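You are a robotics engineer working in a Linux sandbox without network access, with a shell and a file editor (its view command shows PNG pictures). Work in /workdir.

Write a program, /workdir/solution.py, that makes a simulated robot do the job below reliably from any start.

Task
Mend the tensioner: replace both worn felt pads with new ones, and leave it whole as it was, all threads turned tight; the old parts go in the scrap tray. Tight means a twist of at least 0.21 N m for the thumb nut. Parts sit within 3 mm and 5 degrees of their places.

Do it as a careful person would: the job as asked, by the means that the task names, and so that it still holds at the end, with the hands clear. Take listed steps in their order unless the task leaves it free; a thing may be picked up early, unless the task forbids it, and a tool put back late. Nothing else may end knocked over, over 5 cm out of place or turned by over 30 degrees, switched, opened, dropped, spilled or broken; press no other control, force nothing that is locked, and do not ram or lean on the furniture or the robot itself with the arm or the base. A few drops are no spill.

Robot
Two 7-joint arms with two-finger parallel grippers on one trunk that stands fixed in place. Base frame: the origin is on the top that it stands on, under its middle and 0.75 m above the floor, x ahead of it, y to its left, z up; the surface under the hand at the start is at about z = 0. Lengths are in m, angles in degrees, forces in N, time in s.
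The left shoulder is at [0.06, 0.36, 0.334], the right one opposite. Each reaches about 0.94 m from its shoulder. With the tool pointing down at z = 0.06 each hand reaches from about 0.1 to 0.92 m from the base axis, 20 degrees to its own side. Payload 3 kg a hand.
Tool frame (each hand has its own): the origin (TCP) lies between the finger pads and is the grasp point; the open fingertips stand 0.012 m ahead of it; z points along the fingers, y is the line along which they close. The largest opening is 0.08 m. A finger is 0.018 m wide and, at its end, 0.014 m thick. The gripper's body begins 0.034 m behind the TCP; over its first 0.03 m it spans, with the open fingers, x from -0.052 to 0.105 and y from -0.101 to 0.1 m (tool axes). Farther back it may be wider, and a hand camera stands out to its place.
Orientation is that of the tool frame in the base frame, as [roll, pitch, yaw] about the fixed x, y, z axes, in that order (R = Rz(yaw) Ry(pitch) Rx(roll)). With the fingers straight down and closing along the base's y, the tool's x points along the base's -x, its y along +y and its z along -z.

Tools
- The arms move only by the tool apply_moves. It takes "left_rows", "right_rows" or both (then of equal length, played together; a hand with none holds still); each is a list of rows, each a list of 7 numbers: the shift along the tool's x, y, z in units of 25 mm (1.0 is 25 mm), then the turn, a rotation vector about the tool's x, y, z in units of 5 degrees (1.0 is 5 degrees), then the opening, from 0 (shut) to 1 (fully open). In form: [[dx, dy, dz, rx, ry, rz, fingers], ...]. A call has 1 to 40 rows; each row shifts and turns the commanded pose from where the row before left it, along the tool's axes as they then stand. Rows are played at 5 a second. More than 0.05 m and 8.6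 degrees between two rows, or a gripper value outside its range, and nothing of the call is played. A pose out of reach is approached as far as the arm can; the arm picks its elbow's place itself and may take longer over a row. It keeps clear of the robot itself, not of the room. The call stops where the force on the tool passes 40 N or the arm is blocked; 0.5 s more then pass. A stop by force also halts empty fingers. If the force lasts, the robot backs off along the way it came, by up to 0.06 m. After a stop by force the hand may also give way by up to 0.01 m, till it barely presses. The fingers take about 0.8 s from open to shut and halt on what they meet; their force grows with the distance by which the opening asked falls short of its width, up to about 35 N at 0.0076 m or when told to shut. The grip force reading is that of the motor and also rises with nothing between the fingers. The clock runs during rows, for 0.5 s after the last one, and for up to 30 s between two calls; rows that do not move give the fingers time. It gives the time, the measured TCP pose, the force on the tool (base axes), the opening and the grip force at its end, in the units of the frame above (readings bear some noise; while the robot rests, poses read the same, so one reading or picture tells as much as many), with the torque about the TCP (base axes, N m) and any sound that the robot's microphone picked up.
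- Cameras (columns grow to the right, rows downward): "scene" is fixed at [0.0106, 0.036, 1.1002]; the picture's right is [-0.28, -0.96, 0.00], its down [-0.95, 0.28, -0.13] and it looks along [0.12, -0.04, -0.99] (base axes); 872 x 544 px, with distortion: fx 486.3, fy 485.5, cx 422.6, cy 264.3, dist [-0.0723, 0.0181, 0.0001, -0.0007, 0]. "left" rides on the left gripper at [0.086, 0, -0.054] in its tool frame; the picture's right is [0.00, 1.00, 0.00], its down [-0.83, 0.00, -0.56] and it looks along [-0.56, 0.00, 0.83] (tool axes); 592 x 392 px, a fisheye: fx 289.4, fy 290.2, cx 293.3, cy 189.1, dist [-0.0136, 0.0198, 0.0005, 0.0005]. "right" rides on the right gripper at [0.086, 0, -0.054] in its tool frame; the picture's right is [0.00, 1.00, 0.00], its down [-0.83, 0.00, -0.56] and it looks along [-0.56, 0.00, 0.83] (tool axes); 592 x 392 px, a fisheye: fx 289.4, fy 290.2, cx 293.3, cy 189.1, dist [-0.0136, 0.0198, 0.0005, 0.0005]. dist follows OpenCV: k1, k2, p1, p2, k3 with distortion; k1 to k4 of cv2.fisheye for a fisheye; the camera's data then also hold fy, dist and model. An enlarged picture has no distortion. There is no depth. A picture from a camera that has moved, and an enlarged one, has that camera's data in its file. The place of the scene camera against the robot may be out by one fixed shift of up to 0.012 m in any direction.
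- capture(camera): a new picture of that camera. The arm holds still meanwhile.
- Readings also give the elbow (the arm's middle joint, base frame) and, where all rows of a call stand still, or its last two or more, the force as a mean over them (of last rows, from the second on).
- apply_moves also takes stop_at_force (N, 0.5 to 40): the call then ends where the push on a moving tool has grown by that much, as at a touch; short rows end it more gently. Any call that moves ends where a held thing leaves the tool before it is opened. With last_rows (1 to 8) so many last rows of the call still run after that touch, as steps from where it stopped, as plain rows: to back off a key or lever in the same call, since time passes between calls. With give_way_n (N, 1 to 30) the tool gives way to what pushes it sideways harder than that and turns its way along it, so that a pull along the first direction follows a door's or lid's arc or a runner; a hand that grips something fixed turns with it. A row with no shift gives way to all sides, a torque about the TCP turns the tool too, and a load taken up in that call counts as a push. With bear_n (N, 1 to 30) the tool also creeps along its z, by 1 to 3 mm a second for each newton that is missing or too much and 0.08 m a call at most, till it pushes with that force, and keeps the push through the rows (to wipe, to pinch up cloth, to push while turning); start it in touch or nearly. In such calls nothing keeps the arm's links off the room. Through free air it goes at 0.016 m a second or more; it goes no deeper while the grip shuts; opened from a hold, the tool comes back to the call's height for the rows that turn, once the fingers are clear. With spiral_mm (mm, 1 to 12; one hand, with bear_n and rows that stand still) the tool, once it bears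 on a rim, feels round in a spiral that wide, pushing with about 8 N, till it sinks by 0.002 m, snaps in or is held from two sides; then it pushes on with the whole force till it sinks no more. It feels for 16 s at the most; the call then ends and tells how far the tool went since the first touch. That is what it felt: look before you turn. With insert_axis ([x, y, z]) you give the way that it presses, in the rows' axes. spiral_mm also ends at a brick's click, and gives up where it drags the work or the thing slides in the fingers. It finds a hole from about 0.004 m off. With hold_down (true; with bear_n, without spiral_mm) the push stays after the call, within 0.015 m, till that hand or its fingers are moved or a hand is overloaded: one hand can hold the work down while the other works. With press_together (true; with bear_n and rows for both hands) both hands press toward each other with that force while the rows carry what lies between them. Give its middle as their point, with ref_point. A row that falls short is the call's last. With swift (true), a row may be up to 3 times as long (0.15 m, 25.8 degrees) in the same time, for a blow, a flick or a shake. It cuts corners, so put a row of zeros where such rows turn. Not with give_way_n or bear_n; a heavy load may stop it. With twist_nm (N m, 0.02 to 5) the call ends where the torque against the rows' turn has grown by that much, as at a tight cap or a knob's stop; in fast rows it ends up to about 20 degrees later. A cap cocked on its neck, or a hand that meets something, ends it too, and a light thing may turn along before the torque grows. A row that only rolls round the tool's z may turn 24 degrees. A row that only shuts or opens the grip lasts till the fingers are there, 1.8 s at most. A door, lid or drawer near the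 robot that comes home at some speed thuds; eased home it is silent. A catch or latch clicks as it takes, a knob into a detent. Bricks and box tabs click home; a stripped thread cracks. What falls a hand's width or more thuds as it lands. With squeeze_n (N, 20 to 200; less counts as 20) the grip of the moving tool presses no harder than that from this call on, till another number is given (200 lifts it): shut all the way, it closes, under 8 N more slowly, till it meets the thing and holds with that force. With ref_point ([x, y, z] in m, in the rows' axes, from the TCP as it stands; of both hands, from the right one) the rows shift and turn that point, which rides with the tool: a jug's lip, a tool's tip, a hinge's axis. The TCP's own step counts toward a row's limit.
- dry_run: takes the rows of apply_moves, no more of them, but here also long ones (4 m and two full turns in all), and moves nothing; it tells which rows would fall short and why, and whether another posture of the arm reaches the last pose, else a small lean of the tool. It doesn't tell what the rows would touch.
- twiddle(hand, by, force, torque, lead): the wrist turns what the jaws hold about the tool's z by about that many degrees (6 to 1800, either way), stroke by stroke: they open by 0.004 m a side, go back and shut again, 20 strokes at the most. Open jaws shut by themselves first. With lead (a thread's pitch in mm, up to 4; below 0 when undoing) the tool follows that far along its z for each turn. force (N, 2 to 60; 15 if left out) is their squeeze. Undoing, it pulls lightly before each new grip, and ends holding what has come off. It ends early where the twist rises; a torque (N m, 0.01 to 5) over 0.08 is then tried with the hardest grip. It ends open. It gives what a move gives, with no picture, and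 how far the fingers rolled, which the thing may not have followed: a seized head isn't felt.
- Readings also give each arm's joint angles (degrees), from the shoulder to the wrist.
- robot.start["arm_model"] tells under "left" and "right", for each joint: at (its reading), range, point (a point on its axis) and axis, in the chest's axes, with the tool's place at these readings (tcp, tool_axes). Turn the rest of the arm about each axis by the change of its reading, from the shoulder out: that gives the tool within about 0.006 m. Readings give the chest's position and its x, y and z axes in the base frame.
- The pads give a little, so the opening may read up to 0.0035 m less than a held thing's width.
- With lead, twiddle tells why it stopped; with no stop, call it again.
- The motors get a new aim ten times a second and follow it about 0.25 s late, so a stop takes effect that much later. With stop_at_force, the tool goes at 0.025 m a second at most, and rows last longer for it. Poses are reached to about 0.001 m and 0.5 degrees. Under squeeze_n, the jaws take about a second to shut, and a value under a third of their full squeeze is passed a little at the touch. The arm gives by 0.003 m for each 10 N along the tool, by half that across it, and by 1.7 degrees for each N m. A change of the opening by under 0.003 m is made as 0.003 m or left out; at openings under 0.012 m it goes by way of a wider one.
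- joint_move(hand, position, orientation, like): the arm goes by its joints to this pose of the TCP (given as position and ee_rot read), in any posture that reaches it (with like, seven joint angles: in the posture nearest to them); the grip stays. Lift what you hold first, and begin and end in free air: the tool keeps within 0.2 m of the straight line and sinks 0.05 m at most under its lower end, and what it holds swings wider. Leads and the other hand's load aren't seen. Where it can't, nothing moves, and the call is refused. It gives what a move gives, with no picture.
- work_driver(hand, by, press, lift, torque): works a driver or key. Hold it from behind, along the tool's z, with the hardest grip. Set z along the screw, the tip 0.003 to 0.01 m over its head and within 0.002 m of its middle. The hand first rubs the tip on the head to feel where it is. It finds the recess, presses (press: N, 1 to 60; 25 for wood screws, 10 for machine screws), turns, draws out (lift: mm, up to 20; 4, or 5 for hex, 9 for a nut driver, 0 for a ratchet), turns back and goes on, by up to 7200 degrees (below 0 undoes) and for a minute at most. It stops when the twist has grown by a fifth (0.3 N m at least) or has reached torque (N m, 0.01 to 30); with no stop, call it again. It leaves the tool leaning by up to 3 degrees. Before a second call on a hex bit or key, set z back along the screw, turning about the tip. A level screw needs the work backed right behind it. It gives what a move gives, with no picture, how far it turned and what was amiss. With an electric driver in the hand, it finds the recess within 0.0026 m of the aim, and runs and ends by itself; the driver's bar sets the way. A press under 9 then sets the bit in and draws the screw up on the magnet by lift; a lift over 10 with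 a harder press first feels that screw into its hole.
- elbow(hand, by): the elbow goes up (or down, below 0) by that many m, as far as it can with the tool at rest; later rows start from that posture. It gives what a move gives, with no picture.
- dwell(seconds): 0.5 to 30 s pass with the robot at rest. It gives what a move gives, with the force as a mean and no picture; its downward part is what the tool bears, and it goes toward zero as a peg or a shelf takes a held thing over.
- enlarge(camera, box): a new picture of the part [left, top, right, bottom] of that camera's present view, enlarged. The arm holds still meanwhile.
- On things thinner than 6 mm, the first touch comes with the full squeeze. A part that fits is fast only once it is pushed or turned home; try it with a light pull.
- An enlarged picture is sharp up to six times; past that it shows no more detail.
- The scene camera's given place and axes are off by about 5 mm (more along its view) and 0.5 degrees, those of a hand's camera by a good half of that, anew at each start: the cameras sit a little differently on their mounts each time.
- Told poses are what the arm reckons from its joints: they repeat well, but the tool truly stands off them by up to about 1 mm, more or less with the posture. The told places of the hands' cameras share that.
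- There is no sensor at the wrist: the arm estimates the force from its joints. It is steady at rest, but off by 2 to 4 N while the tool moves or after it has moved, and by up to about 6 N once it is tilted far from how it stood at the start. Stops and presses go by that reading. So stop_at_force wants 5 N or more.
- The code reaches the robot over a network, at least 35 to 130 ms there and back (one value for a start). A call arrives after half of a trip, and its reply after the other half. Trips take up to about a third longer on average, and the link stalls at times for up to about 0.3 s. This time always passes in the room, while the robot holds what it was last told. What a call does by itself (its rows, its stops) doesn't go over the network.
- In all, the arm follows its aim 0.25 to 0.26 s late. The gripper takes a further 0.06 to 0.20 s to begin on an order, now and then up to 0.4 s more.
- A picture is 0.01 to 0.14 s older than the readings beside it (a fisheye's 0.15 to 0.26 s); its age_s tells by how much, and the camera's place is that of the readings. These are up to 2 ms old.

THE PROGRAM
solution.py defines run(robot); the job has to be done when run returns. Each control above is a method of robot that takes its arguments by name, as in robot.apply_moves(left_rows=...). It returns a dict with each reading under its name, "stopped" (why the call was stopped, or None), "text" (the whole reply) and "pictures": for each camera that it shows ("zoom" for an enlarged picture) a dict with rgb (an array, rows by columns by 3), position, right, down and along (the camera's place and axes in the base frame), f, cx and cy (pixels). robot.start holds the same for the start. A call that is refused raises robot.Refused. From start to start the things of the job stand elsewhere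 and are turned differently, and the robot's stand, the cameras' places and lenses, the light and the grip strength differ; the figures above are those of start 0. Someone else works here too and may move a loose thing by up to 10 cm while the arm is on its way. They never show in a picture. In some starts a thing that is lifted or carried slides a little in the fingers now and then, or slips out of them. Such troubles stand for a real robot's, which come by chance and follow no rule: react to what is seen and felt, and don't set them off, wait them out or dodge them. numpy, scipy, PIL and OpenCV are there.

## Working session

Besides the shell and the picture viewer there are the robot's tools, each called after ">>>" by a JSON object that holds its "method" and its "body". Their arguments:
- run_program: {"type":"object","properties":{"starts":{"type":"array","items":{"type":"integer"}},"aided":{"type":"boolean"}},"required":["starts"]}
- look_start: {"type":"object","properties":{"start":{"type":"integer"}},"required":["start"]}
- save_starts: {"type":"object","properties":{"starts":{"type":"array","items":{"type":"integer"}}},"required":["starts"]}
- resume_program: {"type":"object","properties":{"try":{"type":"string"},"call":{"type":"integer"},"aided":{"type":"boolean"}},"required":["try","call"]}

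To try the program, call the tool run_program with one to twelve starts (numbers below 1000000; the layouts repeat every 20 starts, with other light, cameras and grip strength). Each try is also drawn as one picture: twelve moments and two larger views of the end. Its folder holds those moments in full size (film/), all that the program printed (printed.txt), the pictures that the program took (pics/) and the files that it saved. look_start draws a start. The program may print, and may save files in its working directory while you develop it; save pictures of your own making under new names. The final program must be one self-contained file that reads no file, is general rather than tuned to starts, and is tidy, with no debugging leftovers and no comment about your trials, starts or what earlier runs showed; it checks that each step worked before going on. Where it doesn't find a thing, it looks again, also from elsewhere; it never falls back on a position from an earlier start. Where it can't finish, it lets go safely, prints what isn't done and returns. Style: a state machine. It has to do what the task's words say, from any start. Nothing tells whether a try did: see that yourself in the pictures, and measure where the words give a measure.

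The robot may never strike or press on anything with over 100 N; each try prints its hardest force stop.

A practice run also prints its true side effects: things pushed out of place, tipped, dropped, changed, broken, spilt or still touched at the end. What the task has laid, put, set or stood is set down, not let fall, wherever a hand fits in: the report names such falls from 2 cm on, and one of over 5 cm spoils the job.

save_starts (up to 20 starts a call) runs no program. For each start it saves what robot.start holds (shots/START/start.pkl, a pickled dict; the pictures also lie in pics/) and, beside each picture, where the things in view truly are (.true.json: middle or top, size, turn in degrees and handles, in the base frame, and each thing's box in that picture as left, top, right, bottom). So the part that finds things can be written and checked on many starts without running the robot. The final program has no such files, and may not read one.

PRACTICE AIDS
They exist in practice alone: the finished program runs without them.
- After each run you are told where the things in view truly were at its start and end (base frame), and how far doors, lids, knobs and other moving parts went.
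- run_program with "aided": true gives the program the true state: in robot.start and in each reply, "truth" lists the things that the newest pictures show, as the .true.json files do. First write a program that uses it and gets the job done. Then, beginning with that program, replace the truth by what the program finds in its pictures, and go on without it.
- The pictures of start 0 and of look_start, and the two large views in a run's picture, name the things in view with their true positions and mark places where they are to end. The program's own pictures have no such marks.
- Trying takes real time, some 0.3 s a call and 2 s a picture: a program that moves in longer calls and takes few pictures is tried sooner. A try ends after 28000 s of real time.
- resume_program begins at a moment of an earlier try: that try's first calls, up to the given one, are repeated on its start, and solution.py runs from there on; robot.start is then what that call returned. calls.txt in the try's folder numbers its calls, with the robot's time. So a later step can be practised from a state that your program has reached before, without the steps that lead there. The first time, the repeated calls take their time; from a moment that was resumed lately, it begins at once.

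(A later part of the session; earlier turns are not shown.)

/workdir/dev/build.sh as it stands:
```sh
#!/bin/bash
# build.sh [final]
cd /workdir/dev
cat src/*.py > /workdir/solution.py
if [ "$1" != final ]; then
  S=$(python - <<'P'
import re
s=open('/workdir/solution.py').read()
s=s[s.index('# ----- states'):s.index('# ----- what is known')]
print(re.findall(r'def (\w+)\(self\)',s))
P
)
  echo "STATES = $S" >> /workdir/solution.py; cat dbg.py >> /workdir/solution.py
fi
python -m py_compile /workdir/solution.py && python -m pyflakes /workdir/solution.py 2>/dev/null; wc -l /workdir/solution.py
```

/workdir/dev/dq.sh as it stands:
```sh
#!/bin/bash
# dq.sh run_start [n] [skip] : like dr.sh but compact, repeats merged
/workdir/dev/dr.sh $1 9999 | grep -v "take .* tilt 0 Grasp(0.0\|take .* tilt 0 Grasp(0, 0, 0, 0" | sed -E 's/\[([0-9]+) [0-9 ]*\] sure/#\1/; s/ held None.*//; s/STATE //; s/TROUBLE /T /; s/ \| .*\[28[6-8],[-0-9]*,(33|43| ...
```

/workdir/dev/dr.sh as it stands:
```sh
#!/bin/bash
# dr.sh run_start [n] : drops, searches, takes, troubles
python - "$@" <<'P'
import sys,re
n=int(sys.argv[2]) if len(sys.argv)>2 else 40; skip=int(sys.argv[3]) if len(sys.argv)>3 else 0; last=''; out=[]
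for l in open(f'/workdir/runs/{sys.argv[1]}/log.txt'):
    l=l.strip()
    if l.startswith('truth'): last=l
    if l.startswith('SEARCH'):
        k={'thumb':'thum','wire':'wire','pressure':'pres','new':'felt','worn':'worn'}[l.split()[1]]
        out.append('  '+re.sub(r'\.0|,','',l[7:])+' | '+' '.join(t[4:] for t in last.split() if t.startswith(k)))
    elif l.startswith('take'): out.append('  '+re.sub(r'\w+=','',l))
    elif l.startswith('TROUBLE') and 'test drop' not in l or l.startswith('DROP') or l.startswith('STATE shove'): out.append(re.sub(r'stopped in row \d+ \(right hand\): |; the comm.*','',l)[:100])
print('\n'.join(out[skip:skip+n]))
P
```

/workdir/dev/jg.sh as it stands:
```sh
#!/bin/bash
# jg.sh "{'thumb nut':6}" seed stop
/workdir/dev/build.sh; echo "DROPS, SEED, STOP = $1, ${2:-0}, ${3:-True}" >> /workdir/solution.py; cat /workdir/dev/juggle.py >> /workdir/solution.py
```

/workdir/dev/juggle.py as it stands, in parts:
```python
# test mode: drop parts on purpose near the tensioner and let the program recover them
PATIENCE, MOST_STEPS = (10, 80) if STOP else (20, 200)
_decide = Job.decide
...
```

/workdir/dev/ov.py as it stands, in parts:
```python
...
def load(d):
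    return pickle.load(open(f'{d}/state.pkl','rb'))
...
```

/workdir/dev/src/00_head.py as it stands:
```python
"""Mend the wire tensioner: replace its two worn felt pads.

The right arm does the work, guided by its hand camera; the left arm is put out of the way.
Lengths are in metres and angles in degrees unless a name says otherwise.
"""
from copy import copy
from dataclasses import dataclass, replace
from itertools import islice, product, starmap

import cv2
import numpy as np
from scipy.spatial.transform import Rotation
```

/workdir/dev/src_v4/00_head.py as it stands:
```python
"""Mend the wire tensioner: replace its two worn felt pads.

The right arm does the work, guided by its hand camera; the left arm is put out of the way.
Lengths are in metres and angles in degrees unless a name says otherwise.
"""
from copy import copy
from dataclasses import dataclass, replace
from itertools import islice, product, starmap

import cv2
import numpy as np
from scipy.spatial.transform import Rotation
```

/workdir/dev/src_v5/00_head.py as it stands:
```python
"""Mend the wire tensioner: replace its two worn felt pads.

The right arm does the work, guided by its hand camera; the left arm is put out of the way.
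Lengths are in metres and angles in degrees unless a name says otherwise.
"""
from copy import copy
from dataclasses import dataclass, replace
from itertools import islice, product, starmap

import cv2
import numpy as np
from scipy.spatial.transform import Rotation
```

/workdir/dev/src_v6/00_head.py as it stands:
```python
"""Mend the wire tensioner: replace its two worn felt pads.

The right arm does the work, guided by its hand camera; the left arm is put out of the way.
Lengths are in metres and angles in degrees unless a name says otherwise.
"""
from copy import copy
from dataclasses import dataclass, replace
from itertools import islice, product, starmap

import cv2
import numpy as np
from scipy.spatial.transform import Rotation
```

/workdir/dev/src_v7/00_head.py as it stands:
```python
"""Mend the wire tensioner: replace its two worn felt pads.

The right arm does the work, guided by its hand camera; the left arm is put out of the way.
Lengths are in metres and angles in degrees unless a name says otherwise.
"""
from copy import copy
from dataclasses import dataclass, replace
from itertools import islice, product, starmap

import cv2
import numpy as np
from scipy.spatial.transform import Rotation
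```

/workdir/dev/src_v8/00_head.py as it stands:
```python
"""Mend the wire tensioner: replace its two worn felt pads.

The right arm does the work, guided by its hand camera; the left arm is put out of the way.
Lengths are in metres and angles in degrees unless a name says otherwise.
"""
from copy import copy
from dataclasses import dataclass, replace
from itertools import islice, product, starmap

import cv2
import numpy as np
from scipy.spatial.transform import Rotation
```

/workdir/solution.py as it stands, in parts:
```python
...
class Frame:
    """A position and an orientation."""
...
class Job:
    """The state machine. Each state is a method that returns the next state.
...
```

```bash
cd /workdir; sed -i 's/from itertools import islice, product, starmap/from itertools import chain, islice, product, starmap/' dev/src/00_head.py; grep -n "chain" dev/src/*.py | cut -c1-140; for f in $(grep -l "is caught" runs/0[3-7]*/log.txt runs/06[4-7]*/printed.txt); do echo "$f: $(grep -h 'TROUBLE\|Trouble' $f | grep -B1 'is caught' | cut -d' ' -f2,4- | cut -c1-50 | uniq -c | head -5 | tr -s ' ' | tr '\n' ';')"; done | cut -c6-260
```

```text
dev/src/00_head.py:8:from itertools import chain, islice, product, starmap
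dev/src/30_arm.py:109:        model, chain = start['arm_model'][self.side], Frame(np.array(start['chest position']), np.eye(3))
dev/src/30_arm.py:112:            chain = chain @ Frame(point - spin @ point, spin)
dev/src/30_arm.py:113:        return chain @ Frame(np.array(model['tcp']), np.array(model['tool_axes']).T)
dev/src/45_plan.py:156:    for elbow_room, spot, yaw in chain(product((0.03, 0.01), near, yaws), product([0.03], far, yaws)):
037_start505/log.txt:  1 lift_off the worn pad is not seen on the stack; 1 fetch the worn pad is caught; 1 recover the hand is caught;
074_start820/log.txt:  1 lift_off the worn pad is not seen on the stack; 1 fetch the worn pad is caught; 6 recover the hand is caught; 1 lift_off the worn pad is not seen on the stack; 1 fetch the worn pad is caught;
```

```bash
cd /workdir; sed -i '109s/model, chain =/model, links =/; 112s/chain = chain @/links = links @/; 113s/return chain @/return links @/' dev/src/30_arm.py; dev/build.sh; grep "^STATE recover call 228" runs/074_start820/log.txt | cut -c1-400; cat > dev/seed.sh <<'S'
#!/bin/bash
# seed.sh run "python lines"
/workdir/dev/build.sh; cat >> /workdir/solution.py <<E

_init = Job.__init__
def __init__(self, robot):
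    _init(self, robot)
    S = _pickle.load(open('/workdir/runs/$1/state.pkl', 'rb'))
    self.mount, self.mat, self.bench.heights = S['mount'], S['mat'], S['heights']
    L = Frame.level
    $2
    self.resume = self.make_room = self.decide
Job.__init__ = __init__
E
S
chmod +x dev/seed.sh; grep -m1 "see 15 wire" runs/074_start820/log.txt runs/074_start824/log.txt; dev/seed.sh 074_start820 "self.site = L(.2868, .0803, .064, -90); self.tray = L(.307, -.21, .028, -90); self.arm.stance = Stance.of(self.arm.frame, .043, -90); self.stack, self.nuts, self.half_turns = [WORN_PAD], [OFF, OFF], [-1, -1]; self.loose = [Part(PLATE, L(.45,-.254,.008,-90)), Part(GUARD, L(.136, .03, .008, 0)), Part(NUT, L(.21, -.044, .016, -90)), Part(NUT, L(.176, .121, .016, -90)), Part(NEW_PAD, L(.059,.227,.01,20)), Part(NEW_PAD, L(.285,.264,.01,34))]; self.astray = Part(WORN_PAD, self.seat([WORN_PAD]*2))"
```

```text
2220 /workdir/solution.py
STATE recover call 228 t397 held None ['worn'] ['off', 'off'] [-1, -1] loose [('pressure plate', [450.0, -254.0]), ('wire guard', [136.0, 31.0]), ('thumb nut', [209.0, -44.0]), ('thumb nut', [175.0, 121.0]), ('new pad', [285.0, 265.0]), ('new pad', [57.0, 228.0])] dry 21 cpu16
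runs/074_start820/log.txt:  see 15 wire guard (287.1 80.4 64.0|0.0 0.0 -90.0) sup 1.00 r1.69 b0.33 g106 groove1.14
runs/074_start824/log.txt:  see 15 wire guard (237.5 129.7 64.0|0.0 0.0 -90.3) sup 1.00 r1.64 b0.32 g81 groove1.15
2220 /workdir/solution.py
```

>>> {"method": "resume_program", "body": {"try": "074_start820", "call": 227, "aided": true}}

```text
start 820: the program ran to its end; ended at 1057 s after 509 calls; force stops 3, the hardest at 40 N; side effects: none; picture: runs/075_start820/film.png
truly, at the start (base frame, m): felt pad middle [0.059, 0.227, 0.005], turned -160.0 degrees; felt pad middle [0.285, 0.264, 0.005], turned -146.0 degrees; wire guard middle [0.287, 0.08, 0.06], turned -90.0 degrees; thumb nut middle [0.287, 0.112, 0.072], turned -90.0 degrees; thumb nut middle [0.287, 0.048, 0.072], turned -90.0 degrees; worn felt pad middle [0.287, 0.08, 0.033], turned -90.0 degrees; worn felt pad middle [0.287, 0.08, 0.043], turned -90.0 degrees; scrap tray top [0.307, -0.21, 0.004], turned -90.0 degrees; leaflet middle [0.542, 0.116, 0.133], turned -90.0 degrees
truly, at the end (base frame, m): felt pad middle [0.286, 0.08, 0.033], turned -90.0 degrees; felt pad middle [0.287, 0.079, 0.043], turned 90.0 degrees; wire guard middle [0.286, 0.079, 0.06], turned -90.0 degrees; thumb nut middle [0.287, 0.048, 0.072], turned 164.0 degrees; thumb nut middle [0.287, 0.112, 0.072], turned 125.0 degrees; worn felt pad middle [0.303, -0.218, 0.009], turned -175.0 degrees; worn felt pad middle [0.305, -0.186, 0.009], turned -179.0 degrees; scrap tray top [0.307, -0.21, 0.004], turned -90.0 degrees; scrap tray middle [0.307, -0.21, 0.014], turned -90.0 degrees
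A thumb nut is tight, at 0.44 N m.
A thumb nut is tight, at 0.40 N m.
The tensioner is mended.
```

```bash
cd /workdir; dev/dq.sh 075_start820 30; grep "its limit at 4" runs/075_start820/log.txt | cut -c1-170; dev/seed.sh 074_start824 "self.site = L(.2375, .1297, .064, -90.3); self.tray = L(.256, -.16, .028, -90); self.arm.stance = Stance.of(self.arm.frame, 0.0, -113); self.stack, self.nuts, self.half_turns = [WORN_PAD], [OFF, OFF], [-1, -1]; self.loose = [Part(WORN_PAD,L(.135,.002,.01,0)),Part(PLATE,L(.179,.094,.008,-90)),Part(GUARD,L(.301,-.014,.008,-90)),Part(NUT,L(.211,-.015,.016,-90)),Part(NUT,L(.149,.161,.016,-90)),Part(NEW_PAD,L(.304,.292,.01,-30))]; self.held=NEW_PAD; self.hold=plain_hold(NEW_PAD)@Frame(np.array([-16.8,.5,-9.2])/1000,turn('xyz',[.1,-22.6,-.2]))"
```

```text
  worn pad #4 0.63 [302 85 62] tilt 11 bearing 117 | [306,87,42]/-54.0/9 [301,84,62]/-62.0/10
  take worn pad tilt 11 Grasp(0, 0, 0, 0, 0.005, 0.016)
T lift_off 43 the worn pad is not seen on the stack
  worn pad #52 0.67 [306 87 42] tilt 9 bearing -53 | [306,87,42]/-54.0/9 [305,-186,9]/-179.0/0
  take worn pad tilt 9 Grasp(-0.012, -15, 0, 0, 0.005, 0.016)
T fetch 124 the fingers did not shut on the new pad
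  new pad #138 0.78 [56 233 5] tilt 178 bearing -132 | [56,232,5]/-132.0/0 [285,264,5]/-146.0/0
  take thumb nut tilt 0 Grasp(0, 0, 0, 30, 0, 0.016)
   75 t495.2 {'right_rows': 1} [294.8, 94.3, 47.7] [179.7, 0.0, -68.0] F [-3.6, -0.3, 2.5] Mz 0.0 op 0.0207 38.7 J [-61, -42, 129, 129, 59, 38, -89]  the force on the too
   112 t534.7 {'right_rows': 1} [46.2, 223.9, 24.4] [-179.8, 25.1, -115.2] F [-2.4, -1.9, 2.8] Mz 0.06 op 0.0 28.4 J [84, 37, 3, 119, -87, 10, 105]  the force on the tool
   190 t597.2 {'right_rows': 1} [44.8, 211.6, 14.8] [-179.6, 18.8, -117.8] F [1.6, -3.9, 0.6] Mz -0.32 op 0.0218 39.5 J [55, 43, 33, 120, -86, 27, 96]  the force on the t
2220 /workdir/solution.py
```

>>> {"method": "resume_program", "body": {"try": "074_start824", "call": 546, "aided": true}}

```text
start 824: the program ran to its end; ended at 1579 s after 485 calls; force stops 1, the hardest at 43 N; side effects: none; picture: runs/076_start824/film.png
truly, at the start (base frame, m): felt pad middle [0.093, 0.159, 0.005], turned -30.0 degrees; felt pad middle [0.304, 0.292, 0.005], turned -30.0 degrees; pressure plate middle [0.237, 0.13, 0.052], turned -90.0 degrees; wire guard middle [0.237, 0.13, 0.06], turned -90.0 degrees; thumb nut middle [0.237, 0.162, 0.072], turned -90.0 degrees; thumb nut middle [0.237, 0.098, 0.072], turned -90.0 degrees; worn felt pad middle [0.237, 0.13, 0.033], turned -90.0 degrees; worn felt pad middle [0.237, 0.13, 0.043], turned -90.0 degrees; scrap tray top [0.257, -0.16, 0.004], turned -90.0 degrees; leaflet middle [0.533, 0.029, 0.133], turned -84.0 degrees; scrap tray middle [0.257, -0.16, 0.014], turned -90.0 degrees
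truly, at the end (base frame, m): felt pad middle [0.237, 0.13, 0.033], turned -90.0 degrees; felt pad middle [0.237, 0.131, 0.043], turned -90.0 degrees; pressure plate middle [0.237, 0.13, 0.052], turned -90.0 degrees; wire guard middle [0.237, 0.13, 0.06], turned -90.0 degrees; thumb nut middle [0.237, 0.098, 0.072], turned -107.0 degrees; thumb nut middle [0.237, 0.162, 0.072], turned -15.0 degrees; worn felt pad middle [0.251, -0.183, 0.009], turned 179.0 degrees; worn felt pad middle [0.268, -0.137, 0.009], turned 0.0 degrees; scrap tray top [0.257, -0.16, 0.004], turned -90.0 degrees; scrap tray middle [0.257, -0.16, 0.014], turned -90.0 degrees; leaflet middle [0.533, 0.029, 0.133], turned -84.0 degrees; stock carton middle [0.597, -0.39, 0.05], turned -87.0 degrees
A thumb nut is tight, at 0.46 N m.
A thumb nut is tight, at 0.48 N m.
The tensioner is mended.
```

```bash
cd /workdir; dev/dq.sh 076_start824 30; dev/jg.sh "{'thumb nut':1,'wire guard':1,'pressure plate':1,'worn pad':1,'new pad':1}" 47 False; sed -i 's/^PATIENCE, MOST_STEPS = (10, 80) if STOP else (20, 200)/PATIENCE, MOST_STEPS = 26, 240/' solution.py
```

```text
T fetch 136 the new pad has left the fingers
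shove call 179 t1097
  pressure plate #183 0.75 [179 95 5] tilt 178 bearing -90 | [179,95,4]/-90.0/0
  pressure plate #209 0.73 [178 23 5] tilt 2 bearing 89 | [178,23,4]/-90.0/0
T fetch 263 the held thing left the tool
  wire guard #272 0.69 [298 -13 5] tilt 179 bearing 96 | [297,-13,4]/-83.0/180
  take thumb nut tilt 0 Grasp(0, 0, 0, 270, 0, 0.016)
2220 /workdir/solution.py
```

>>> {"method": "run_program", "body": {"starts": [830,831,832,833,834,835,836,837,838,839], "aided": true}}

```text
start 830: the program ran to its end; ended at 1621 s after 1071 calls; force stops 1, the hardest at 43 N; side effects: none; picture: runs/077_start830/film.png
truly, at the start (base frame, m): felt pad middle [0.225, 0.305, 0.005], turned 159.0 degrees; felt pad middle [0.353, 0.158, 0.005], turned 137.0 degrees; wire guard middle [0.287, -0.02, 0.06], turned -90.0 degrees; thumb nut middle [0.287, 0.012, 0.072], turned -90.0 degrees; thumb nut middle [0.287, -0.052, 0.072], turned -90.0 degrees; worn felt pad middle [0.287, -0.02, 0.033], turned -90.0 degrees; worn felt pad middle [0.287, -0.02, 0.043], turned -90.0 degrees; scrap tray top [0.307, -0.31, 0.004], turned -90.0 degrees; leaflet middle [0.572, -0.073, 0.133], turned -92.0 degrees; scrap tray middle [0.307, -0.31, 0.014], turned -90.0 degrees; stock carton middle [0.647, -0.54, 0.05], turned -87.0 degrees
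truly, at the end (base frame, m): felt pad middle [0.287, -0.02, 0.033], turned 90.0 degrees; wire guard middle [0.287, -0.021, 0.06], turned -90.0 degrees; thumb nut middle [0.287, -0.052, 0.072], turned -111.0 degrees; thumb nut middle [0.287, 0.012, 0.072], turned -137.0 degrees; worn felt pad middle [0.318, -0.336, 0.009], turned 179.0 degrees; worn felt pad middle [0.306, -0.286, 0.009], turned -180.0 degrees; scrap tray top [0.307, -0.31, 0.004], turned -90.0 degrees; leaflet middle [0.572, -0.073, 0.133], turned -92.0 degrees; scrap tray middle [0.307, -0.31, 0.014], turned -90.0 degrees
A thumb nut is tight, at 0.47 N m.
A thumb nut is tight, at 0.46 N m.
The tensioner is mended.

start 831: the program ran to its end; ended at 1295 s after 851 calls; force stops 0; side effects: none; picture: runs/077_start831/film.png
truly, at the start (base frame, m): felt pad middle [0.164, 0.147, 0.005], turned -100.0 degrees; felt pad middle [0.336, 0.305, 0.005], turned -125.0 degrees; pressure plate middle [0.287, 0.08, 0.052], turned -90.0 degrees; wire guard middle [0.287, 0.08, 0.06], turned -90.0 degrees; thumb nut middle [0.287, 0.112, 0.072], turned -90.0 degrees; thumb nut middle [0.287, 0.048, 0.072], turned -90.0 degrees; worn felt pad middle [0.287, 0.08, 0.033], turned -90.0 degrees; worn felt pad middle [0.287, 0.08, 0.043], turned -90.0 degrees; scrap tray top [0.307, -0.21, 0.004], turned -90.0 degrees; leaflet middle [0.585, 0.17, 0.133], turned -77.0 degrees; stock carton middle [0.647, -0.44, 0.05], turned -87.0 degrees
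truly, at the end (base frame, m): felt pad middle [0.287, 0.08, 0.033], turned -90.0 degrees; felt pad middle [0.287, 0.081, 0.043], turned -90.0 degrees; pressure plate middle [0.287, 0.081, 0.052], turned -90.0 degrees; wire guard middle [0.287, 0.079, 0.06], turned -90.0 degrees; thumb nut middle [0.287, 0.048, 0.072], turned 98.0 degrees; thumb nut middle [0.287, 0.112, 0.072], turned 9.0 degrees; worn felt pad middle [0.306, -0.236, 0.009], turned 179.0 degrees; worn felt pad middle [0.319, -0.185, 0.009], turned -1.0 degrees; scrap tray top [0.307, -0.21, 0.004], turned -90.0 degrees; scrap tray middle [0.307, -0.21, 0.014], turned -90.0 degrees
A thumb nut is tight, at 0.49 N m.
A thumb nut is tight, at 0.46 N m.
The tensioner is mended.

start 832: the program ran to its end; ended at 1307 s after 865 calls; force stops 0; side effects: none; picture: runs/077_start832/film.png
truly, at the start (base frame, m): felt pad middle [0.22, 0.254, 0.005], turned -135.0 degrees; felt pad middle [0.134, 0.112, 0.005], turned 145.0 degrees; pressure plate middle [0.287, 0.08, 0.052], turned -90.0 degrees; wire guard middle [0.287, 0.08, 0.06], turned -90.0 degrees; thumb nut middle [0.287, 0.112, 0.072], turned -90.0 degrees; thumb nut middle [0.287, 0.048, 0.072], turned -90.0 degrees; worn felt pad middle [0.287, 0.08, 0.033], turned -90.0 degrees; worn felt pad middle [0.287, 0.08, 0.043], turned -90.0 degrees; scrap tray top [0.307, -0.21, 0.004], turned -90.0 degrees; leaflet middle [0.579, 0.1, 0.133], turned -87.0 degrees; scrap tray middle [0.307, -0.21, 0.014], turned -90.0 degrees
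truly, at the end (base frame, m): felt pad middle [0.287, 0.079, 0.033], turned -90.0 degrees; pressure plate middle [0.287, 0.08, 0.052], turned -90.0 degrees; wire guard middle [0.287, 0.08, 0.06], turned -90.0 degrees; thumb nut middle [0.287, 0.048, 0.072], turned -112.0 degrees; thumb nut middle [0.287, 0.112, 0.072], turned 57.0 degrees; worn felt pad middle [0.305, -0.226, 0.009], turned 0.0 degrees; worn felt pad middle [0.308, -0.183, 0.009], turned 180.0 degrees; scrap tray top [0.308, -0.205, 0.004], turned -90.0 degrees; scrap tray middle [0.308, -0.205, 0.014], turned -90.0 degrees
A thumb nut is tight, at 0.35 N m.
A thumb nut is tight, at 0.45 N m.
The tensioner is mended.

start 833: the program ran to its end; ended at 1513 s after 1054 calls; force stops 3, the hardest at 40 N; side effects: none; picture: runs/077_start833/film.png
truly, at the start (base frame, m): felt pad middle [0.232, 0.227, 0.005], turned -18.0 degrees; felt pad middle [0.175, -0.013, 0.005], turned 21.0 degrees; wire guard middle [0.287, 0.08, 0.06], turned -90.0 degrees; thumb nut middle [0.287, 0.112, 0.072], turned -90.0 degrees; thumb nut middle [0.287, 0.048, 0.072], turned -90.0 degrees; worn felt pad middle [0.287, 0.08, 0.033], turned -90.0 degrees; worn felt pad middle [0.287, 0.08, 0.043], turned -90.0 degrees; scrap tray top [0.307, -0.21, 0.004], turned -90.0 degrees; leaflet middle [0.56, 0.108, 0.133], turned -71.0 degrees; scrap tray middle [0.307, -0.21, 0.014], turned -90.0 degrees
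truly, at the end (base frame, m): felt pad middle [0.287, 0.08, 0.043], turned -90.0 degrees; felt pad middle [0.287, 0.08, 0.033], turned 90.0 degrees; wire guard middle [0.287, 0.079, 0.06], turned -90.0 degrees; thumb nut middle [0.287, 0.048, 0.072], turned -111.0 degrees; thumb nut middle [0.287, 0.112, 0.072], turned 170.0 degrees; worn felt pad middle [0.304, -0.233, 0.009], turned 0.0 degrees; worn felt pad middle [0.305, -0.188, 0.009], turned -1.0 degrees; scrap tray top [0.307, -0.21, 0.004], turned -90.0 degrees; scrap tray middle [0.307, -0.21, 0.014], turned -90.0 degrees
A thumb nut is tight, at 0.52 N m.
A thumb nut is tight, at 0.43 N m.
The tensioner is mended.

start 834: the program ran to its end; ended at 1091 s after 739 calls; force stops 0; side effects: none; picture: runs/077_start834/film.png
truly, at the start (base frame, m): felt pad middle [0.193, 0.261, 0.005], turned 90.0 degrees; felt pad middle [0.392, 0.299, 0.005], turned 153.0 degrees; pressure plate middle [0.287, 0.08, 0.052], turned -90.0 degrees; wire guard middle [0.287, 0.08, 0.06], turned -90.0 degrees; thumb nut middle [0.287, 0.112, 0.072], turned -90.0 degrees; thumb nut middle [0.287, 0.048, 0.072], turned -90.0 degrees; worn felt pad middle [0.287, 0.08, 0.033], turned -90.0 degrees; worn felt pad middle [0.287, 0.08, 0.043], turned -90.0 degrees; scrap tray top [0.307, -0.21, 0.004], turned -90.0 degrees; leaflet middle [0.616, 0.079, 0.133], turned -93.0 degrees; scrap tray middle [0.307, -0.21, 0.014], turned -90.0 degrees
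truly, at the end (base frame, m): felt pad middle [0.287, 0.08, 0.033], turned 90.0 degrees; felt pad middle [0.287, 0.08, 0.043], turned 90.0 degrees; pressure plate middle [0.288, 0.079, 0.052], turned -90.0 degrees; wire guard middle [0.287, 0.08, 0.06], turned -90.0 degrees; thumb nut middle [0.287, 0.048, 0.072], turned -107.0 degrees; thumb nut middle [0.287, 0.112, 0.072], turned -12.0 degrees; worn felt pad middle [0.307, -0.235, 0.009], turned -180.0 degrees; worn felt pad middle [0.307, -0.185, 0.009], turned -180.0 degrees; scrap tray top [0.307, -0.21, 0.004], turned -90.0 degrees; scrap tray middle [0.307, -0.21, 0.014], turned -90.0 degrees
A thumb nut is tight, at 0.48 N m.
A thumb nut is tight, at 0.33 N m.
The tensioner is mended.

start 835: the program ran to its end; ended at 1754 s after 1174 calls; force stops 2, the hardest at 40 N; side effects: none; picture: runs/077_start835/film.png
truly, at the start (base frame, m): felt pad middle [0.262, 0.26, 0.005], turned 122.0 degrees; felt pad middle [0.18, 0.035, 0.005], turned -72.0 degrees; pressure plate middle [0.287, 0.08, 0.052], turned -90.0 degrees; wire guard middle [0.287, 0.08, 0.06], turned -90.0 degrees; thumb nut middle [0.287, 0.112, 0.072], turned -90.0 degrees; thumb nut middle [0.287, 0.048, 0.072], turned -90.0 degrees; worn felt pad middle [0.287, 0.08, 0.033], turned -90.0 degrees; worn felt pad middle [0.287, 0.08, 0.043], turned -90.0 degrees; scrap tray top [0.307, -0.21, 0.004], turned -90.0 degrees; leaflet middle [0.541, 0.138, 0.133], turned -85.0 degrees; stock carton middle [0.647, -0.44, 0.05], turned -87.0 degrees
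truly, at the end (base frame, m): felt pad middle [0.287, 0.08, 0.033], turned 90.0 degrees; felt pad middle [0.287, 0.08, 0.043], turned -90.0 degrees; pressure plate middle [0.287, 0.08, 0.052], turned -90.0 degrees; wire guard middle [0.287, 0.08, 0.06], turned 90.0 degrees; thumb nut middle [0.287, 0.048, 0.072], turned -107.0 degrees; thumb nut middle [0.287, 0.112, 0.072], turned -138.0 degrees; worn felt pad middle [0.292, -0.234, 0.009], turned -1.0 degrees; worn felt pad middle [0.284, -0.19, 0.009], turned -3.0 degrees; scrap tray top [0.282, -0.212, 0.004], turned -93.0 degrees; scrap tray middle [0.282, -0.212, 0.014], turned -93.0 degrees
A thumb nut is tight, at 0.36 N m.
A thumb nut is tight, at 0.37 N m.
The tensioner is mended.

start 836: the program ran to its end; ended at 1721 s after 1131 calls; force stops 0; side effects: none; picture: runs/077_start836/film.png
truly, at the start (base frame, m): felt pad middle [0.198, 0.196, 0.005], turned 173.0 degrees; felt pad middle [0.33, 0.22, 0.005], turned -30.0 degrees; pressure plate middle [0.287, -0.02, 0.052], turned -90.0 degrees; wire guard middle [0.287, -0.02, 0.06], turned -90.0 degrees; thumb nut middle [0.287, 0.012, 0.072], turned -90.0 degrees; thumb nut middle [0.287, -0.052, 0.072], turned -90.0 degrees; worn felt pad middle [0.287, -0.02, 0.033], turned -90.0 degrees; worn felt pad middle [0.287, -0.02, 0.043], turned -90.0 degrees; scrap tray top [0.307, -0.31, 0.004], turned -90.0 degrees; leaflet middle [0.574, -0.11, 0.133], turned -92.0 degrees; scrap tray middle [0.307, -0.31, 0.014], turned -90.0 degrees; stock carton middle [0.647, -0.54, 0.05], turned -87.0 degrees
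truly, at the end (base frame, m): felt pad middle [0.287, -0.02, 0.033], turned 90.0 degrees; felt pad middle [0.287, -0.021, 0.043], turned -90.0 degrees; wire guard middle [0.287, -0.02, 0.06], turned -90.0 degrees; thumb nut middle [0.287, -0.052, 0.072], turned -81.0 degrees; thumb nut middle [0.287, 0.012, 0.072], turned 16.0 degrees; worn felt pad middle [0.316, -0.322, 0.019], turned -90.0 degrees; worn felt pad middle [0.309, -0.333, 0.009], turned 0.0 degrees; scrap tray top [0.307, -0.31, 0.004], turned -90.0 degrees; leaflet middle [0.574, -0.11, 0.133], turned -92.0 degrees; scrap tray middle [0.307, -0.31, 0.014], turned -90.0 degrees
A thumb nut is tight, at 0.53 N m.
A thumb nut is tight, at 0.49 N m.
The tensioner is mended.

start 837: the program ran to its end; ended at 1143 s after 766 calls; force stops 0; side effects: none; picture: runs/077_start837/film.png
truly, at the start (base frame, m): felt pad middle [0.17, 0.25, 0.005], turned 20.0 degrees; felt pad middle [0.3, 0.326, 0.005], turned -28.0 degrees; pressure plate middle [0.287, 0.08, 0.052], turned -90.0 degrees; wire guard middle [0.287, 0.08, 0.06], turned -90.0 degrees; thumb nut middle [0.287, 0.112, 0.072], turned -90.0 degrees; thumb nut middle [0.287, 0.048, 0.072], turned -90.0 degrees; worn felt pad middle [0.287, 0.08, 0.033], turned -90.0 degrees; worn felt pad middle [0.287, 0.08, 0.043], turned -90.0 degrees; scrap tray top [0.307, -0.21, 0.004], turned -90.0 degrees; leaflet middle [0.556, 0.031, 0.133], turned -81.0 degrees; stock carton middle [0.647, -0.44, 0.05], turned -87.0 degrees
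truly, at the end (base frame, m): felt pad middle [0.287, 0.079, 0.033], turned 90.0 degrees; felt pad middle [0.287, 0.08, 0.043], turned -90.0 degrees; pressure plate middle [0.286, 0.079, 0.052], turned -90.0 degrees; wire guard middle [0.287, 0.08, 0.06], turned -90.0 degrees; thumb nut middle [0.287, 0.048, 0.072], turned -112.0 degrees; thumb nut middle [0.287, 0.112, 0.072], turned 103.0 degrees; worn felt pad middle [0.305, -0.232, 0.009], turned 0.0 degrees; worn felt pad middle [0.309, -0.188, 0.009], turned 2.0 degrees; scrap tray top [0.307, -0.21, 0.004], turned -90.0 degrees; scrap tray middle [0.307, -0.21, 0.014], turned -90.0 degrees; leaflet middle [0.556, 0.031, 0.133], turned -81.0 degrees
A thumb nut is tight, at 0.56 N m.
A thumb nut is tight, at 0.49 N m.
The tensioner is mended.

start 838: the program ran to its end; ended at 1573 s after 1133 calls; force stops 1, the hardest at 40 N; side effects: none; picture: runs/077_start838/film.png
truly, at the start (base frame, m): felt pad middle [0.143, -0.04, 0.005], turned -96.0 degrees; felt pad middle [0.233, 0.226, 0.005], turned -165.0 degrees; pressure plate middle [0.287, 0.03, 0.052], turned -90.0 degrees; wire guard middle [0.287, 0.03, 0.06], turned -90.0 degrees; thumb nut middle [0.287, 0.062, 0.072], turned -90.0 degrees; thumb nut middle [0.287, -0.002, 0.072], turned -90.0 degrees; worn felt pad middle [0.287, 0.03, 0.033], turned -90.0 degrees; worn felt pad middle [0.287, 0.03, 0.043], turned -90.0 degrees; scrap tray top [0.307, -0.26, 0.004], turned -90.0 degrees; leaflet middle [0.605, -0.018, 0.133], turned -96.0 degrees; scrap tray middle [0.307, -0.26, 0.014], turned -90.0 degrees; stock carton middle [0.647, -0.49, 0.05], turned -87.0 degrees
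truly, at the end (base frame, m): felt pad middle [0.287, 0.031, 0.033], turned -90.0 degrees; felt pad middle [0.287, 0.03, 0.043], turned -90.0 degrees; pressure plate middle [0.458, 0.007, 0.004], turned -108.0 degrees; wire guard middle [0.15, 0.12, 0.004], turned 180.0 degrees; thumb nut middle [0.359, 0.182, 0.008], turned -85.0 degrees; thumb nut middle [0.315, -0.119, 0.008], turned -14.0 degrees; worn felt pad middle [0.316, -0.282, 0.009], turned 0.0 degrees; worn felt pad middle [0.307, -0.236, 0.009], turned 0.0 degrees; scrap tray top [0.307, -0.26, 0.004], turned -90.0 degrees; leaflet middle [0.605, -0.018, 0.133], turned -96.0 degrees; scrap tray middle [0.307, -0.26, 0.014], turned -90.0 degrees
Not finished. On the studs: new pad, new pad; thumb nuts: off and off; worn pads in the tray: 2 of 2.

start 839: the program ran to its end; ended at 1371 s after 927 calls; force stops 0; side effects: none; picture: runs/077_start839/film.png
truly, at the start (base frame, m): felt pad middle [0.19, 0.191, 0.005], turned 98.0 degrees; felt pad middle [0.157, -0.023, 0.005], turned 141.0 degrees; wire guard middle [0.287, -0.02, 0.06], turned -90.0 degrees; thumb nut middle [0.287, 0.012, 0.072], turned -90.0 degrees; thumb nut middle [0.287, -0.052, 0.072], turned -90.0 degrees; scrap tray top [0.307, -0.31, 0.004], turned -90.0 degrees; leaflet middle [0.561, 0.059, 0.133], turned -81.0 degrees; stock carton middle [0.647, -0.54, 0.05], turned -87.0 degrees
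truly, at the end (base frame, m): felt pad middle [0.287, -0.02, 0.033], turned 90.0 degrees; wire guard middle [0.287, -0.021, 0.06], turned -90.0 degrees; thumb nut middle [0.287, -0.052, 0.072], turned -112.0 degrees; thumb nut middle [0.287, 0.012, 0.072], turned -44.0 degrees; worn felt pad middle [0.327, -0.31, 0.019], turned -90.0 degrees; worn felt pad middle [0.32, -0.299, 0.009], turned -90.0 degrees; scrap tray top [0.307, -0.31, 0.004], turned -90.0 degrees; scrap tray middle [0.307, -0.31, 0.014], turned -90.0 degrees; leaflet middle [0.561, 0.059, 0.133], turned -81.0 degrees
A thumb nut is tight, at 0.51 N m.
A thumb nut is tight, at 0.42 N m.
The tensioner is mended.
```

```bash
cd /workdir; dev/dq.sh 077_start838 50; echo; awk '/truth/{match($0,/scra\[[^ ]*/); s=substr($0,RSTART,RLENGTH); if (s!="" && s ~ /,4\]/ && s!=p) {print $2, s, st; p=s}} /^STATE/{st=$2" "$4}' runs/077_start835/log.txt | head
```

```text
T undo_nut 56 the held thing left the tool
  thumb nut #65 0.71 [288 -3 80] tilt 2 bearing 178 | [287,62,72]/-90.0/0 [287,-2,79]/-86.0/0
T undo_nut 87 the force on the tool passed its limit at 40 N (the readings are from after the 
DROP thumb nut 131 far -79 side -62
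  thumb nut #142 0.72 [367 -33 20] tilt 4 bearing -82 | [287,62,72]/-90.0/0 [366,-33,20]/-14.0/0
  take thumb nut tilt 0 Grasp(0, 0, -10, 15, 0, 0.016)
DROP wire guard 235 far 43 side 6
  wire guard #246 0.63 [234 51 11] tilt 19 bearing -91 | [234,52,11]/-90.0/20
shove call 262 t427
  wire guard #272 0.70 [230 123 11] tilt 164 bearing 89 | [228,124,10]/-90.0/17
  take wire guard tilt 16 Grasp(-0.012, 0, 0, 0, 0.005, 0.016)
DROP pressure plate 318 far -65 side -72
  pressure plate #329 0.70 [447 -27 9] tilt 18 bearing -110 | [446,-26,10]/-109.0/160
   x2
shove call 365 t583
  pressure plate #375 0.73 [449 -22 3] tilt 180 bearing -108 | [446,-26,10]/-109.0/160
DROP worn pad 407 far -67 side -47
  worn pad #418 0.72 [343 -20 17] tilt 179 bearing -74
DROP new pad 477 far -55 side -15
  new pad #488 0.69 [328 9 17] tilt 180 bearing 104 | [143,-40,5]/-96.0/0 [233,226,5]/-165.0/0
shove call 504 t765
  new pad #514 0.73 [345 -61 13] tilt 11 bearing 103 | [143,-40,5]/-96.0/0 [233,226,5]/-165.0/0
  take new pad tilt 11 Grasp(0.012, 0, 0, 0, 0.005, 0.016)
shove call 630 t955
  pressure plate #640 0.71 [459 6 4] tilt 179 bearing -108 | [458,7,4]/-108.0/180
shove call 656 t987
T clear_the_way 656 the hand cannot get at the pressure plate
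  pressure plate #665 0.69 [457 7 4] tilt 1 bearing 72 | [458,7,4]/-108.0/180
shove call 681 t1017
T clear_the_way 681 the hand cannot get at the pressure plate
  pressure plate #690 0.68 [458 7 3] tilt 1 bearing -108 | [458,7,4]/-108.0/180
shove call 706 t1048
T clear_the_way 706 the hand cannot get at the pressure plate
  pressure plate #715 0.69 [458 7 4] tilt 0 bearing -108 | [458,7,4]/-108.0/180
shove call 731 t1080
T clear_the_way 731 the hand cannot get at the pressure plate
  pressure plate #740 0.69 [458 7 4] tilt 1 bearing -109 | [458,7,4]/-108.0/180
shove call 756 t1111
T clear_the_way 756 the hand cannot get at the pressure plate
  pressure plate #765 0.72 [458 7 4] tilt 180 bearing 71 | [458,7,4]/-108.0/180
shove call 781 t1142
T clear_the_way 781 the hand cannot get at the pressure plate
  pressure plate #790 0.71 [458 6 3] tilt 1 bearing 72 | [458,7,4]/-108.0/180
shove call 806 t1174
T clear_the_way 806 the hand cannot get at the pressure plate
  pressure plate #815 0.69 [458 7 4] tilt 2 bearing 72 | [458,7,4]/-108.0/180
shove call 831 t1206
T clear_the_way 831 the hand cannot get at the pressure plate
  pressure plate #840 0.71 [458 7 4] tilt 180 bearing 71 | [458,7,4]/-108.0/180
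shove call 856 t1236

6 scra[307,-210,4]/-90.0/0 survey 3
862 scra[282,-212,4]/-93.0/0 set_aside 860
```

View /workdir/runs/077_start838/film.png

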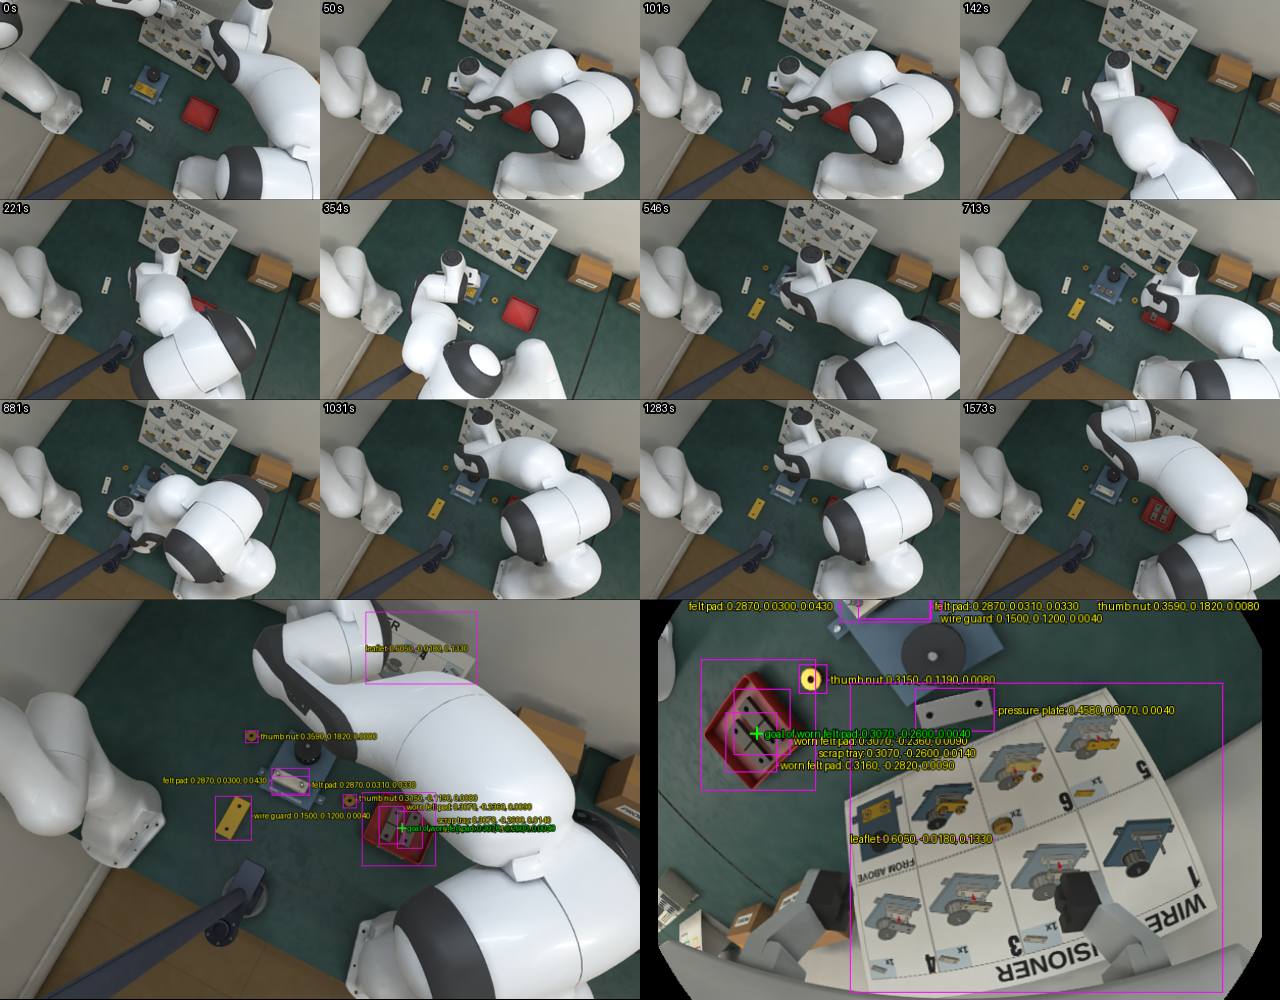

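```bash
cd /workdir; dev/dq.sh 077_start835 60 | tail -16; awk '/^   (83[5-9]|8[45][0-9]|86[0-2]) t|truth (83[0-9]|8[45][0-9]|86[0-2]) /' runs/077_start835/log.txt | sed -E 's/(felt|wire|worn|pres)\[[^ ]* ?//g; s/\{.right_rows.: /{/' | cut -c1-190 | tail -22
```

```text
  take new pad tilt 12 Grasp(0, 0, 0, 0, 0.002, 0.016)
shove call 544 t836
  worn pad #554 0.67 [214 58 5] tilt 179 bearing 73 | [288,80,33]/-90.0/0 [214,59,5]/-108.0/0
shove call 570 t869
  worn pad #580 0.64 [219 36 5] tilt 2 bearing 72 | [288,80,33]/-90.0/0 [219,36,5]/-108.0/0
  take worn pad tilt 0 Grasp(0, -45, 0, 0, 0, 0.016)
  worn pad #627 0.69 [332 -186 22] tilt 163 bearing -180 | [288,80,33]/-90.0/0 [332,-186,22]/0.0/17
  take worn pad tilt 17 Grasp(0, 0, 0, 0, 0.005, 0.016)
  new pad #724 0.72 [146 36 5] tilt 2 bearing 80 | [287,80,33]/90.0/0 [146,36,5]/-100.0/0
  take new pad tilt 0 Grasp(-0.012, 0, 0, 0, 0, 0.016)
  pressure plate #805 0.77 [401 -241 4] tilt 179 bearing 91 | [401,-241,4]/-89.0/0
shove call 821 t1228
  pressure plate #831 0.72 [402 -254 4] tilt 2 bearing 91 | [402,-254,4]/-89.0/0
T fetch 911 the held thing left the tool
  wire guard #920 0.66 [187 131 5] tilt 3 bearing -157 | [186,132,4]/-157.0/0
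  take wire guard tilt 0 Grasp(0, 0, 0, 180, 0, 0.016)
   838 t1267.8 {1} [388.6, -267.4, 149.8] [179.9, 0.0, -115.8] F [-0.7, 0.6, 1.0] Mz 0.04 op 0.0799 0.0 J [-42, -29, 68, 163, 47, 38, -81]  
   truth 839 thum[225,-60,8]/-84.0/0 thum[299,-75,8]/151.0/0 scra[307,-210,4]/-90.0/0 scra[307,-210,14]/-90.0/0
   841 t1270.3 {8} [371.4, -242.2, 149.6] [-179.9, -0.1, -175.9] F [-0.6, -0.5, 0.9] Mz -0.11 op 0.0799 0.0 J [-43, -41, 76, 163, 60, 48, -24]  
   842 t1271.2 {1} [371.5, -242.4, 149.6] [-179.9, -0.1, -175.7] F [-0.6, -0.6, 0.9] Mz -0.13 op 0.0799 0.1 J [-43, -41, 76, 163, 60, 48, -24]  
   truth 843 thum[225,-60,8]/-84.0/0 thum[299,-75,8]/151.0/0 scra[307,-210,4]/-90.0/0 scra[307,-210,14]/-90.0/0
   845 t1273.9 {8} [384.6, -215.6, 149.2] [-179.9, 0.2, 124.2] F [-1.9, 0.2, 0.8] Mz -0.19 op 0.0799 0.2 J [-48, -50, 83, 158, 67, 56, 34]  
   846 t1274.8 {1} [384.6, -215.6, 149.2] [-179.9, 0.2, 124.2] F [-1.9, 0.2, 0.9] Mz -0.19 op 0.0799 0.1 J [-48, -50, 83, 158, 67, 56, 34]  
   truth 847 thum[225,-60,8]/-84.0/0 thum[299,-75,8]/151.0/0 scra[307,-210,4]/-90.0/0 scra[307,-210,14]/-90.0/0
   849 t1289.9 {24} [396.4, -266.4, 120.0] [180.0, -9.7, -58.6] F [-1.0, 1.0, 1.2] Mz -0.13 op 0.068 0.0 J [-49, -18, 77, 166, 24, 19, -117]  
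   850 t1290.8 {1} [396.4, -266.6, 120.1] [180.0, -9.8, -58.8] F [-1.1, 0.9, 1.1] Mz -0.11 op 0.068 0.0 J [-49, -18, 77, 166, 24, 19, -116]  
   truth 851 thum[225,-60,8]/-84.0/0 thum[299,-75,8]/151.0/0 scra[307,-210,4]/-90.0/0 scra[307,-210,14]/-90.0/0
   852 t1292.4 {2} [402.6, -278.0, 49.7] [180.0, -10.0, -58.8] F [-1.4, 1.0, 1.4] Mz -0.21 op 0.068 0.0 J [-110, -18, 138, 163, 28, 4, -120]  
   853 t1293.2 {1} [402.4, -278.0, 49.8] [179.9, -9.9, -58.8] F [-1.5, 0.9, 1.4] Mz -0.23 op 0.068 0.1 J [-110, -18, 138, 163, 28, 4, -120]  
   truth 854 thum[225,-60,8]/-84.0/0 thum[299,-75,8]/151.0/0 scra[307,-210,4]/-90.0/0 scra[307,-210,14]/-90.0/0
   855 t1294.3 {1} [402.4, -278.0, 49.8] [179.9, -9.9, -58.8] F [-1.5, 0.9, 1.4] Mz -0.21 op 0.068 0.1 J [-110, -18, 138, 163, 28, 4, -120]  
   856 t1295.1 {1} [402.4, -278.0, 49.8] [179.9, -9.9, -58.8] F [-1.5, 0.9, 1.3] Mz -0.22 op 0.068 0.1 J [-110, -18, 138, 163, 28, 4, -120]  
   857 t1298.1 {12, 'stop_at_force': 8} [402.5, -277.7, 14.6] [179.9, -10.0, -58.8] F [-0.5, 0.4, 0.6] Mz -0.07 op 0.068 0.1 J [-130, -24, 158, 160, 31, -3, -122]  
   858 t1299.9 {1} [402.5, -277.5, 14.6] [179.9, -9.9, -58.9] F [-1.2, 0.5, -0.4] Mz -0.09 op 0.0356 40.4 J [-130, -24, 158, 160, 31, -3, -122]  
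   859 t1301.5 {5, 'stop_at_force': 15} [402.1, -277.9, 34.9] [179.9, -10.0, -58.9] F [-1.3, 0.6, -1.6] Mz 0.02 op 0.0356 39.3 J [-120, -20, 148, 162, 30, 1, -121]  
   860 t1303.1 {5} [395.9, -267.2, 120.1] [179.8, -10.0, -58.8] F [-0.4, 1.2, -2.4] Mz -0.09 op 0.0356 40.1 J [-48, -18, 77, 166, 23, 19, -116]  
   861 t1304.0 {1} [396.0, -267.2, 119.9] [179.9, -10.0, -58.9] F [-0.5, 1.3, -2.3] Mz -0.08 op 0.0356 39.5 J [-48, -18, 77, 166, 23, 19, -116]  
   truth 862 thum[225,-60,8]/-84.0/0 thum[299,-75,8]/151.0/0 scra[282,-212,4]/-93.0/0 scra[282,-212,14]/-93.0/0
```

```bash
cd /workdir; cp -r dev/src dev/src_v9; dev/build.sh final; cp solution.py dev/final_v3.py; awk 'length>120' solution.py; grep -n "open(\|pickle\|truth\|_log\|import os" solution.py; diff dev/final_v2.py solution.py | grep -c '^[<>]'; diff dev/final_v2.py solution.py | grep '^>' | cut -c1-130
```

```text
2130 /workdir/solution.py
1058:    def lies_open(self, kind, pose):
1891:            if not known and apart(guess.p, self.site.p) > 0.035 and self.bench.lies_open(kind, guess):
59
> from itertools import chain, islice, product, starmap
> STUD_SHOULDER = 0.064   # where the thread ends
>         floating = np.interp(gaps - slack, (0.001, 0.002, 0.015, 0.03), (1, 0.85, 0.85, 0.45))
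>         model, links = start['arm_model'][self.side], Frame(np.array(start['chest position']), np.eye(3))
>             links = links @ Frame(point - spin @ point, spin)
>         return links @ Frame(np.array(model['tcp']), np.array(model['tool_axes']).T)
>             if part.kind is not NUT and part.is_level and far > 0.05:
>     It is pushed with the fingers shut, or else with one of the open fingers, which also goes into a narrow gap.
>     behind = part.middle - ahead * (box.width if face % 180 else box.length) / 2
>     fingers = (0, 0.02), (1, 0.02), (-1, 0.02), (1, 0.009), (-1, 0.009)
>     for (finger, gap), pitch, z, aside, swing in product(fingers, (0, -20, 20, -10, 35), heights, asides, swings):
>         point = behind - gap * ahead + aside * np.cross(UP, ahead) + finger * 0.047 * direction(heading + 90)
>         if not box.covers(tips[tips[:, 2] < box.pose.p[2]], 0.001).any():
>     """Strokes that slide a bar by its top."""
>         point = part.pose.apply([along, 0, FINGERTIP + 0.002]) - shift / 8
>     near, far = ([spot for spot in spots[np.argsort(cost)] if inner < apart(spot, SHOULDER) < outer]
>                  for inner, outer in ((0.34, 0.68), (0.68, 0.8)))
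>     for elbow_room, spot, yaw in chain(product((0.03, 0.01), near, yaws), product([0.03], far, yaws)):
>         lean = Part(kind, here.frame @ self.hold).slope(here.heading) - here.pitch
>         best, at_last = righted(kind, lean)
>         places = (Part.lying(kind, pose.p, pose.yaw, slope).pose @ toppling for slope in (best, lean)
>         if self.astray.tilt < 12 and not kind.flat:
>             bottom = (self.arm.frame @ self.hold).p[2] - kind.height
>             if bottom > (STUD_TOP - 0.008 if kind.soft else STUD_SHOULDER - 0.002):    # the holes catch on the studs
>             if part := self.locate(Part(kind, Frame.level(*spot)), Search.LIKELY if kind is NUT else Search.SURE):
>             free = ((start, end) for start, end in options
>                     if all(self.fits(tight, start.toward(end, share)) for share in (0, 1, 0.5, 0.25, 0.75)))
>             strokes.update(islice(free, 40))
>         if part.sureness > Search.CERTAIN:      # more pictures may show more room round it
>             self.astray = part
>         else:
>             self.refuted.append(part)
>             spot = np.maximum(found.middle, [CAMERA_POST.length / 2, -np.inf, 0])
>             self.let_go()
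>         if not (part.kind.soft and (part.is_level or box_of(part).covers(np.array(studs(self.site))).any())):
```

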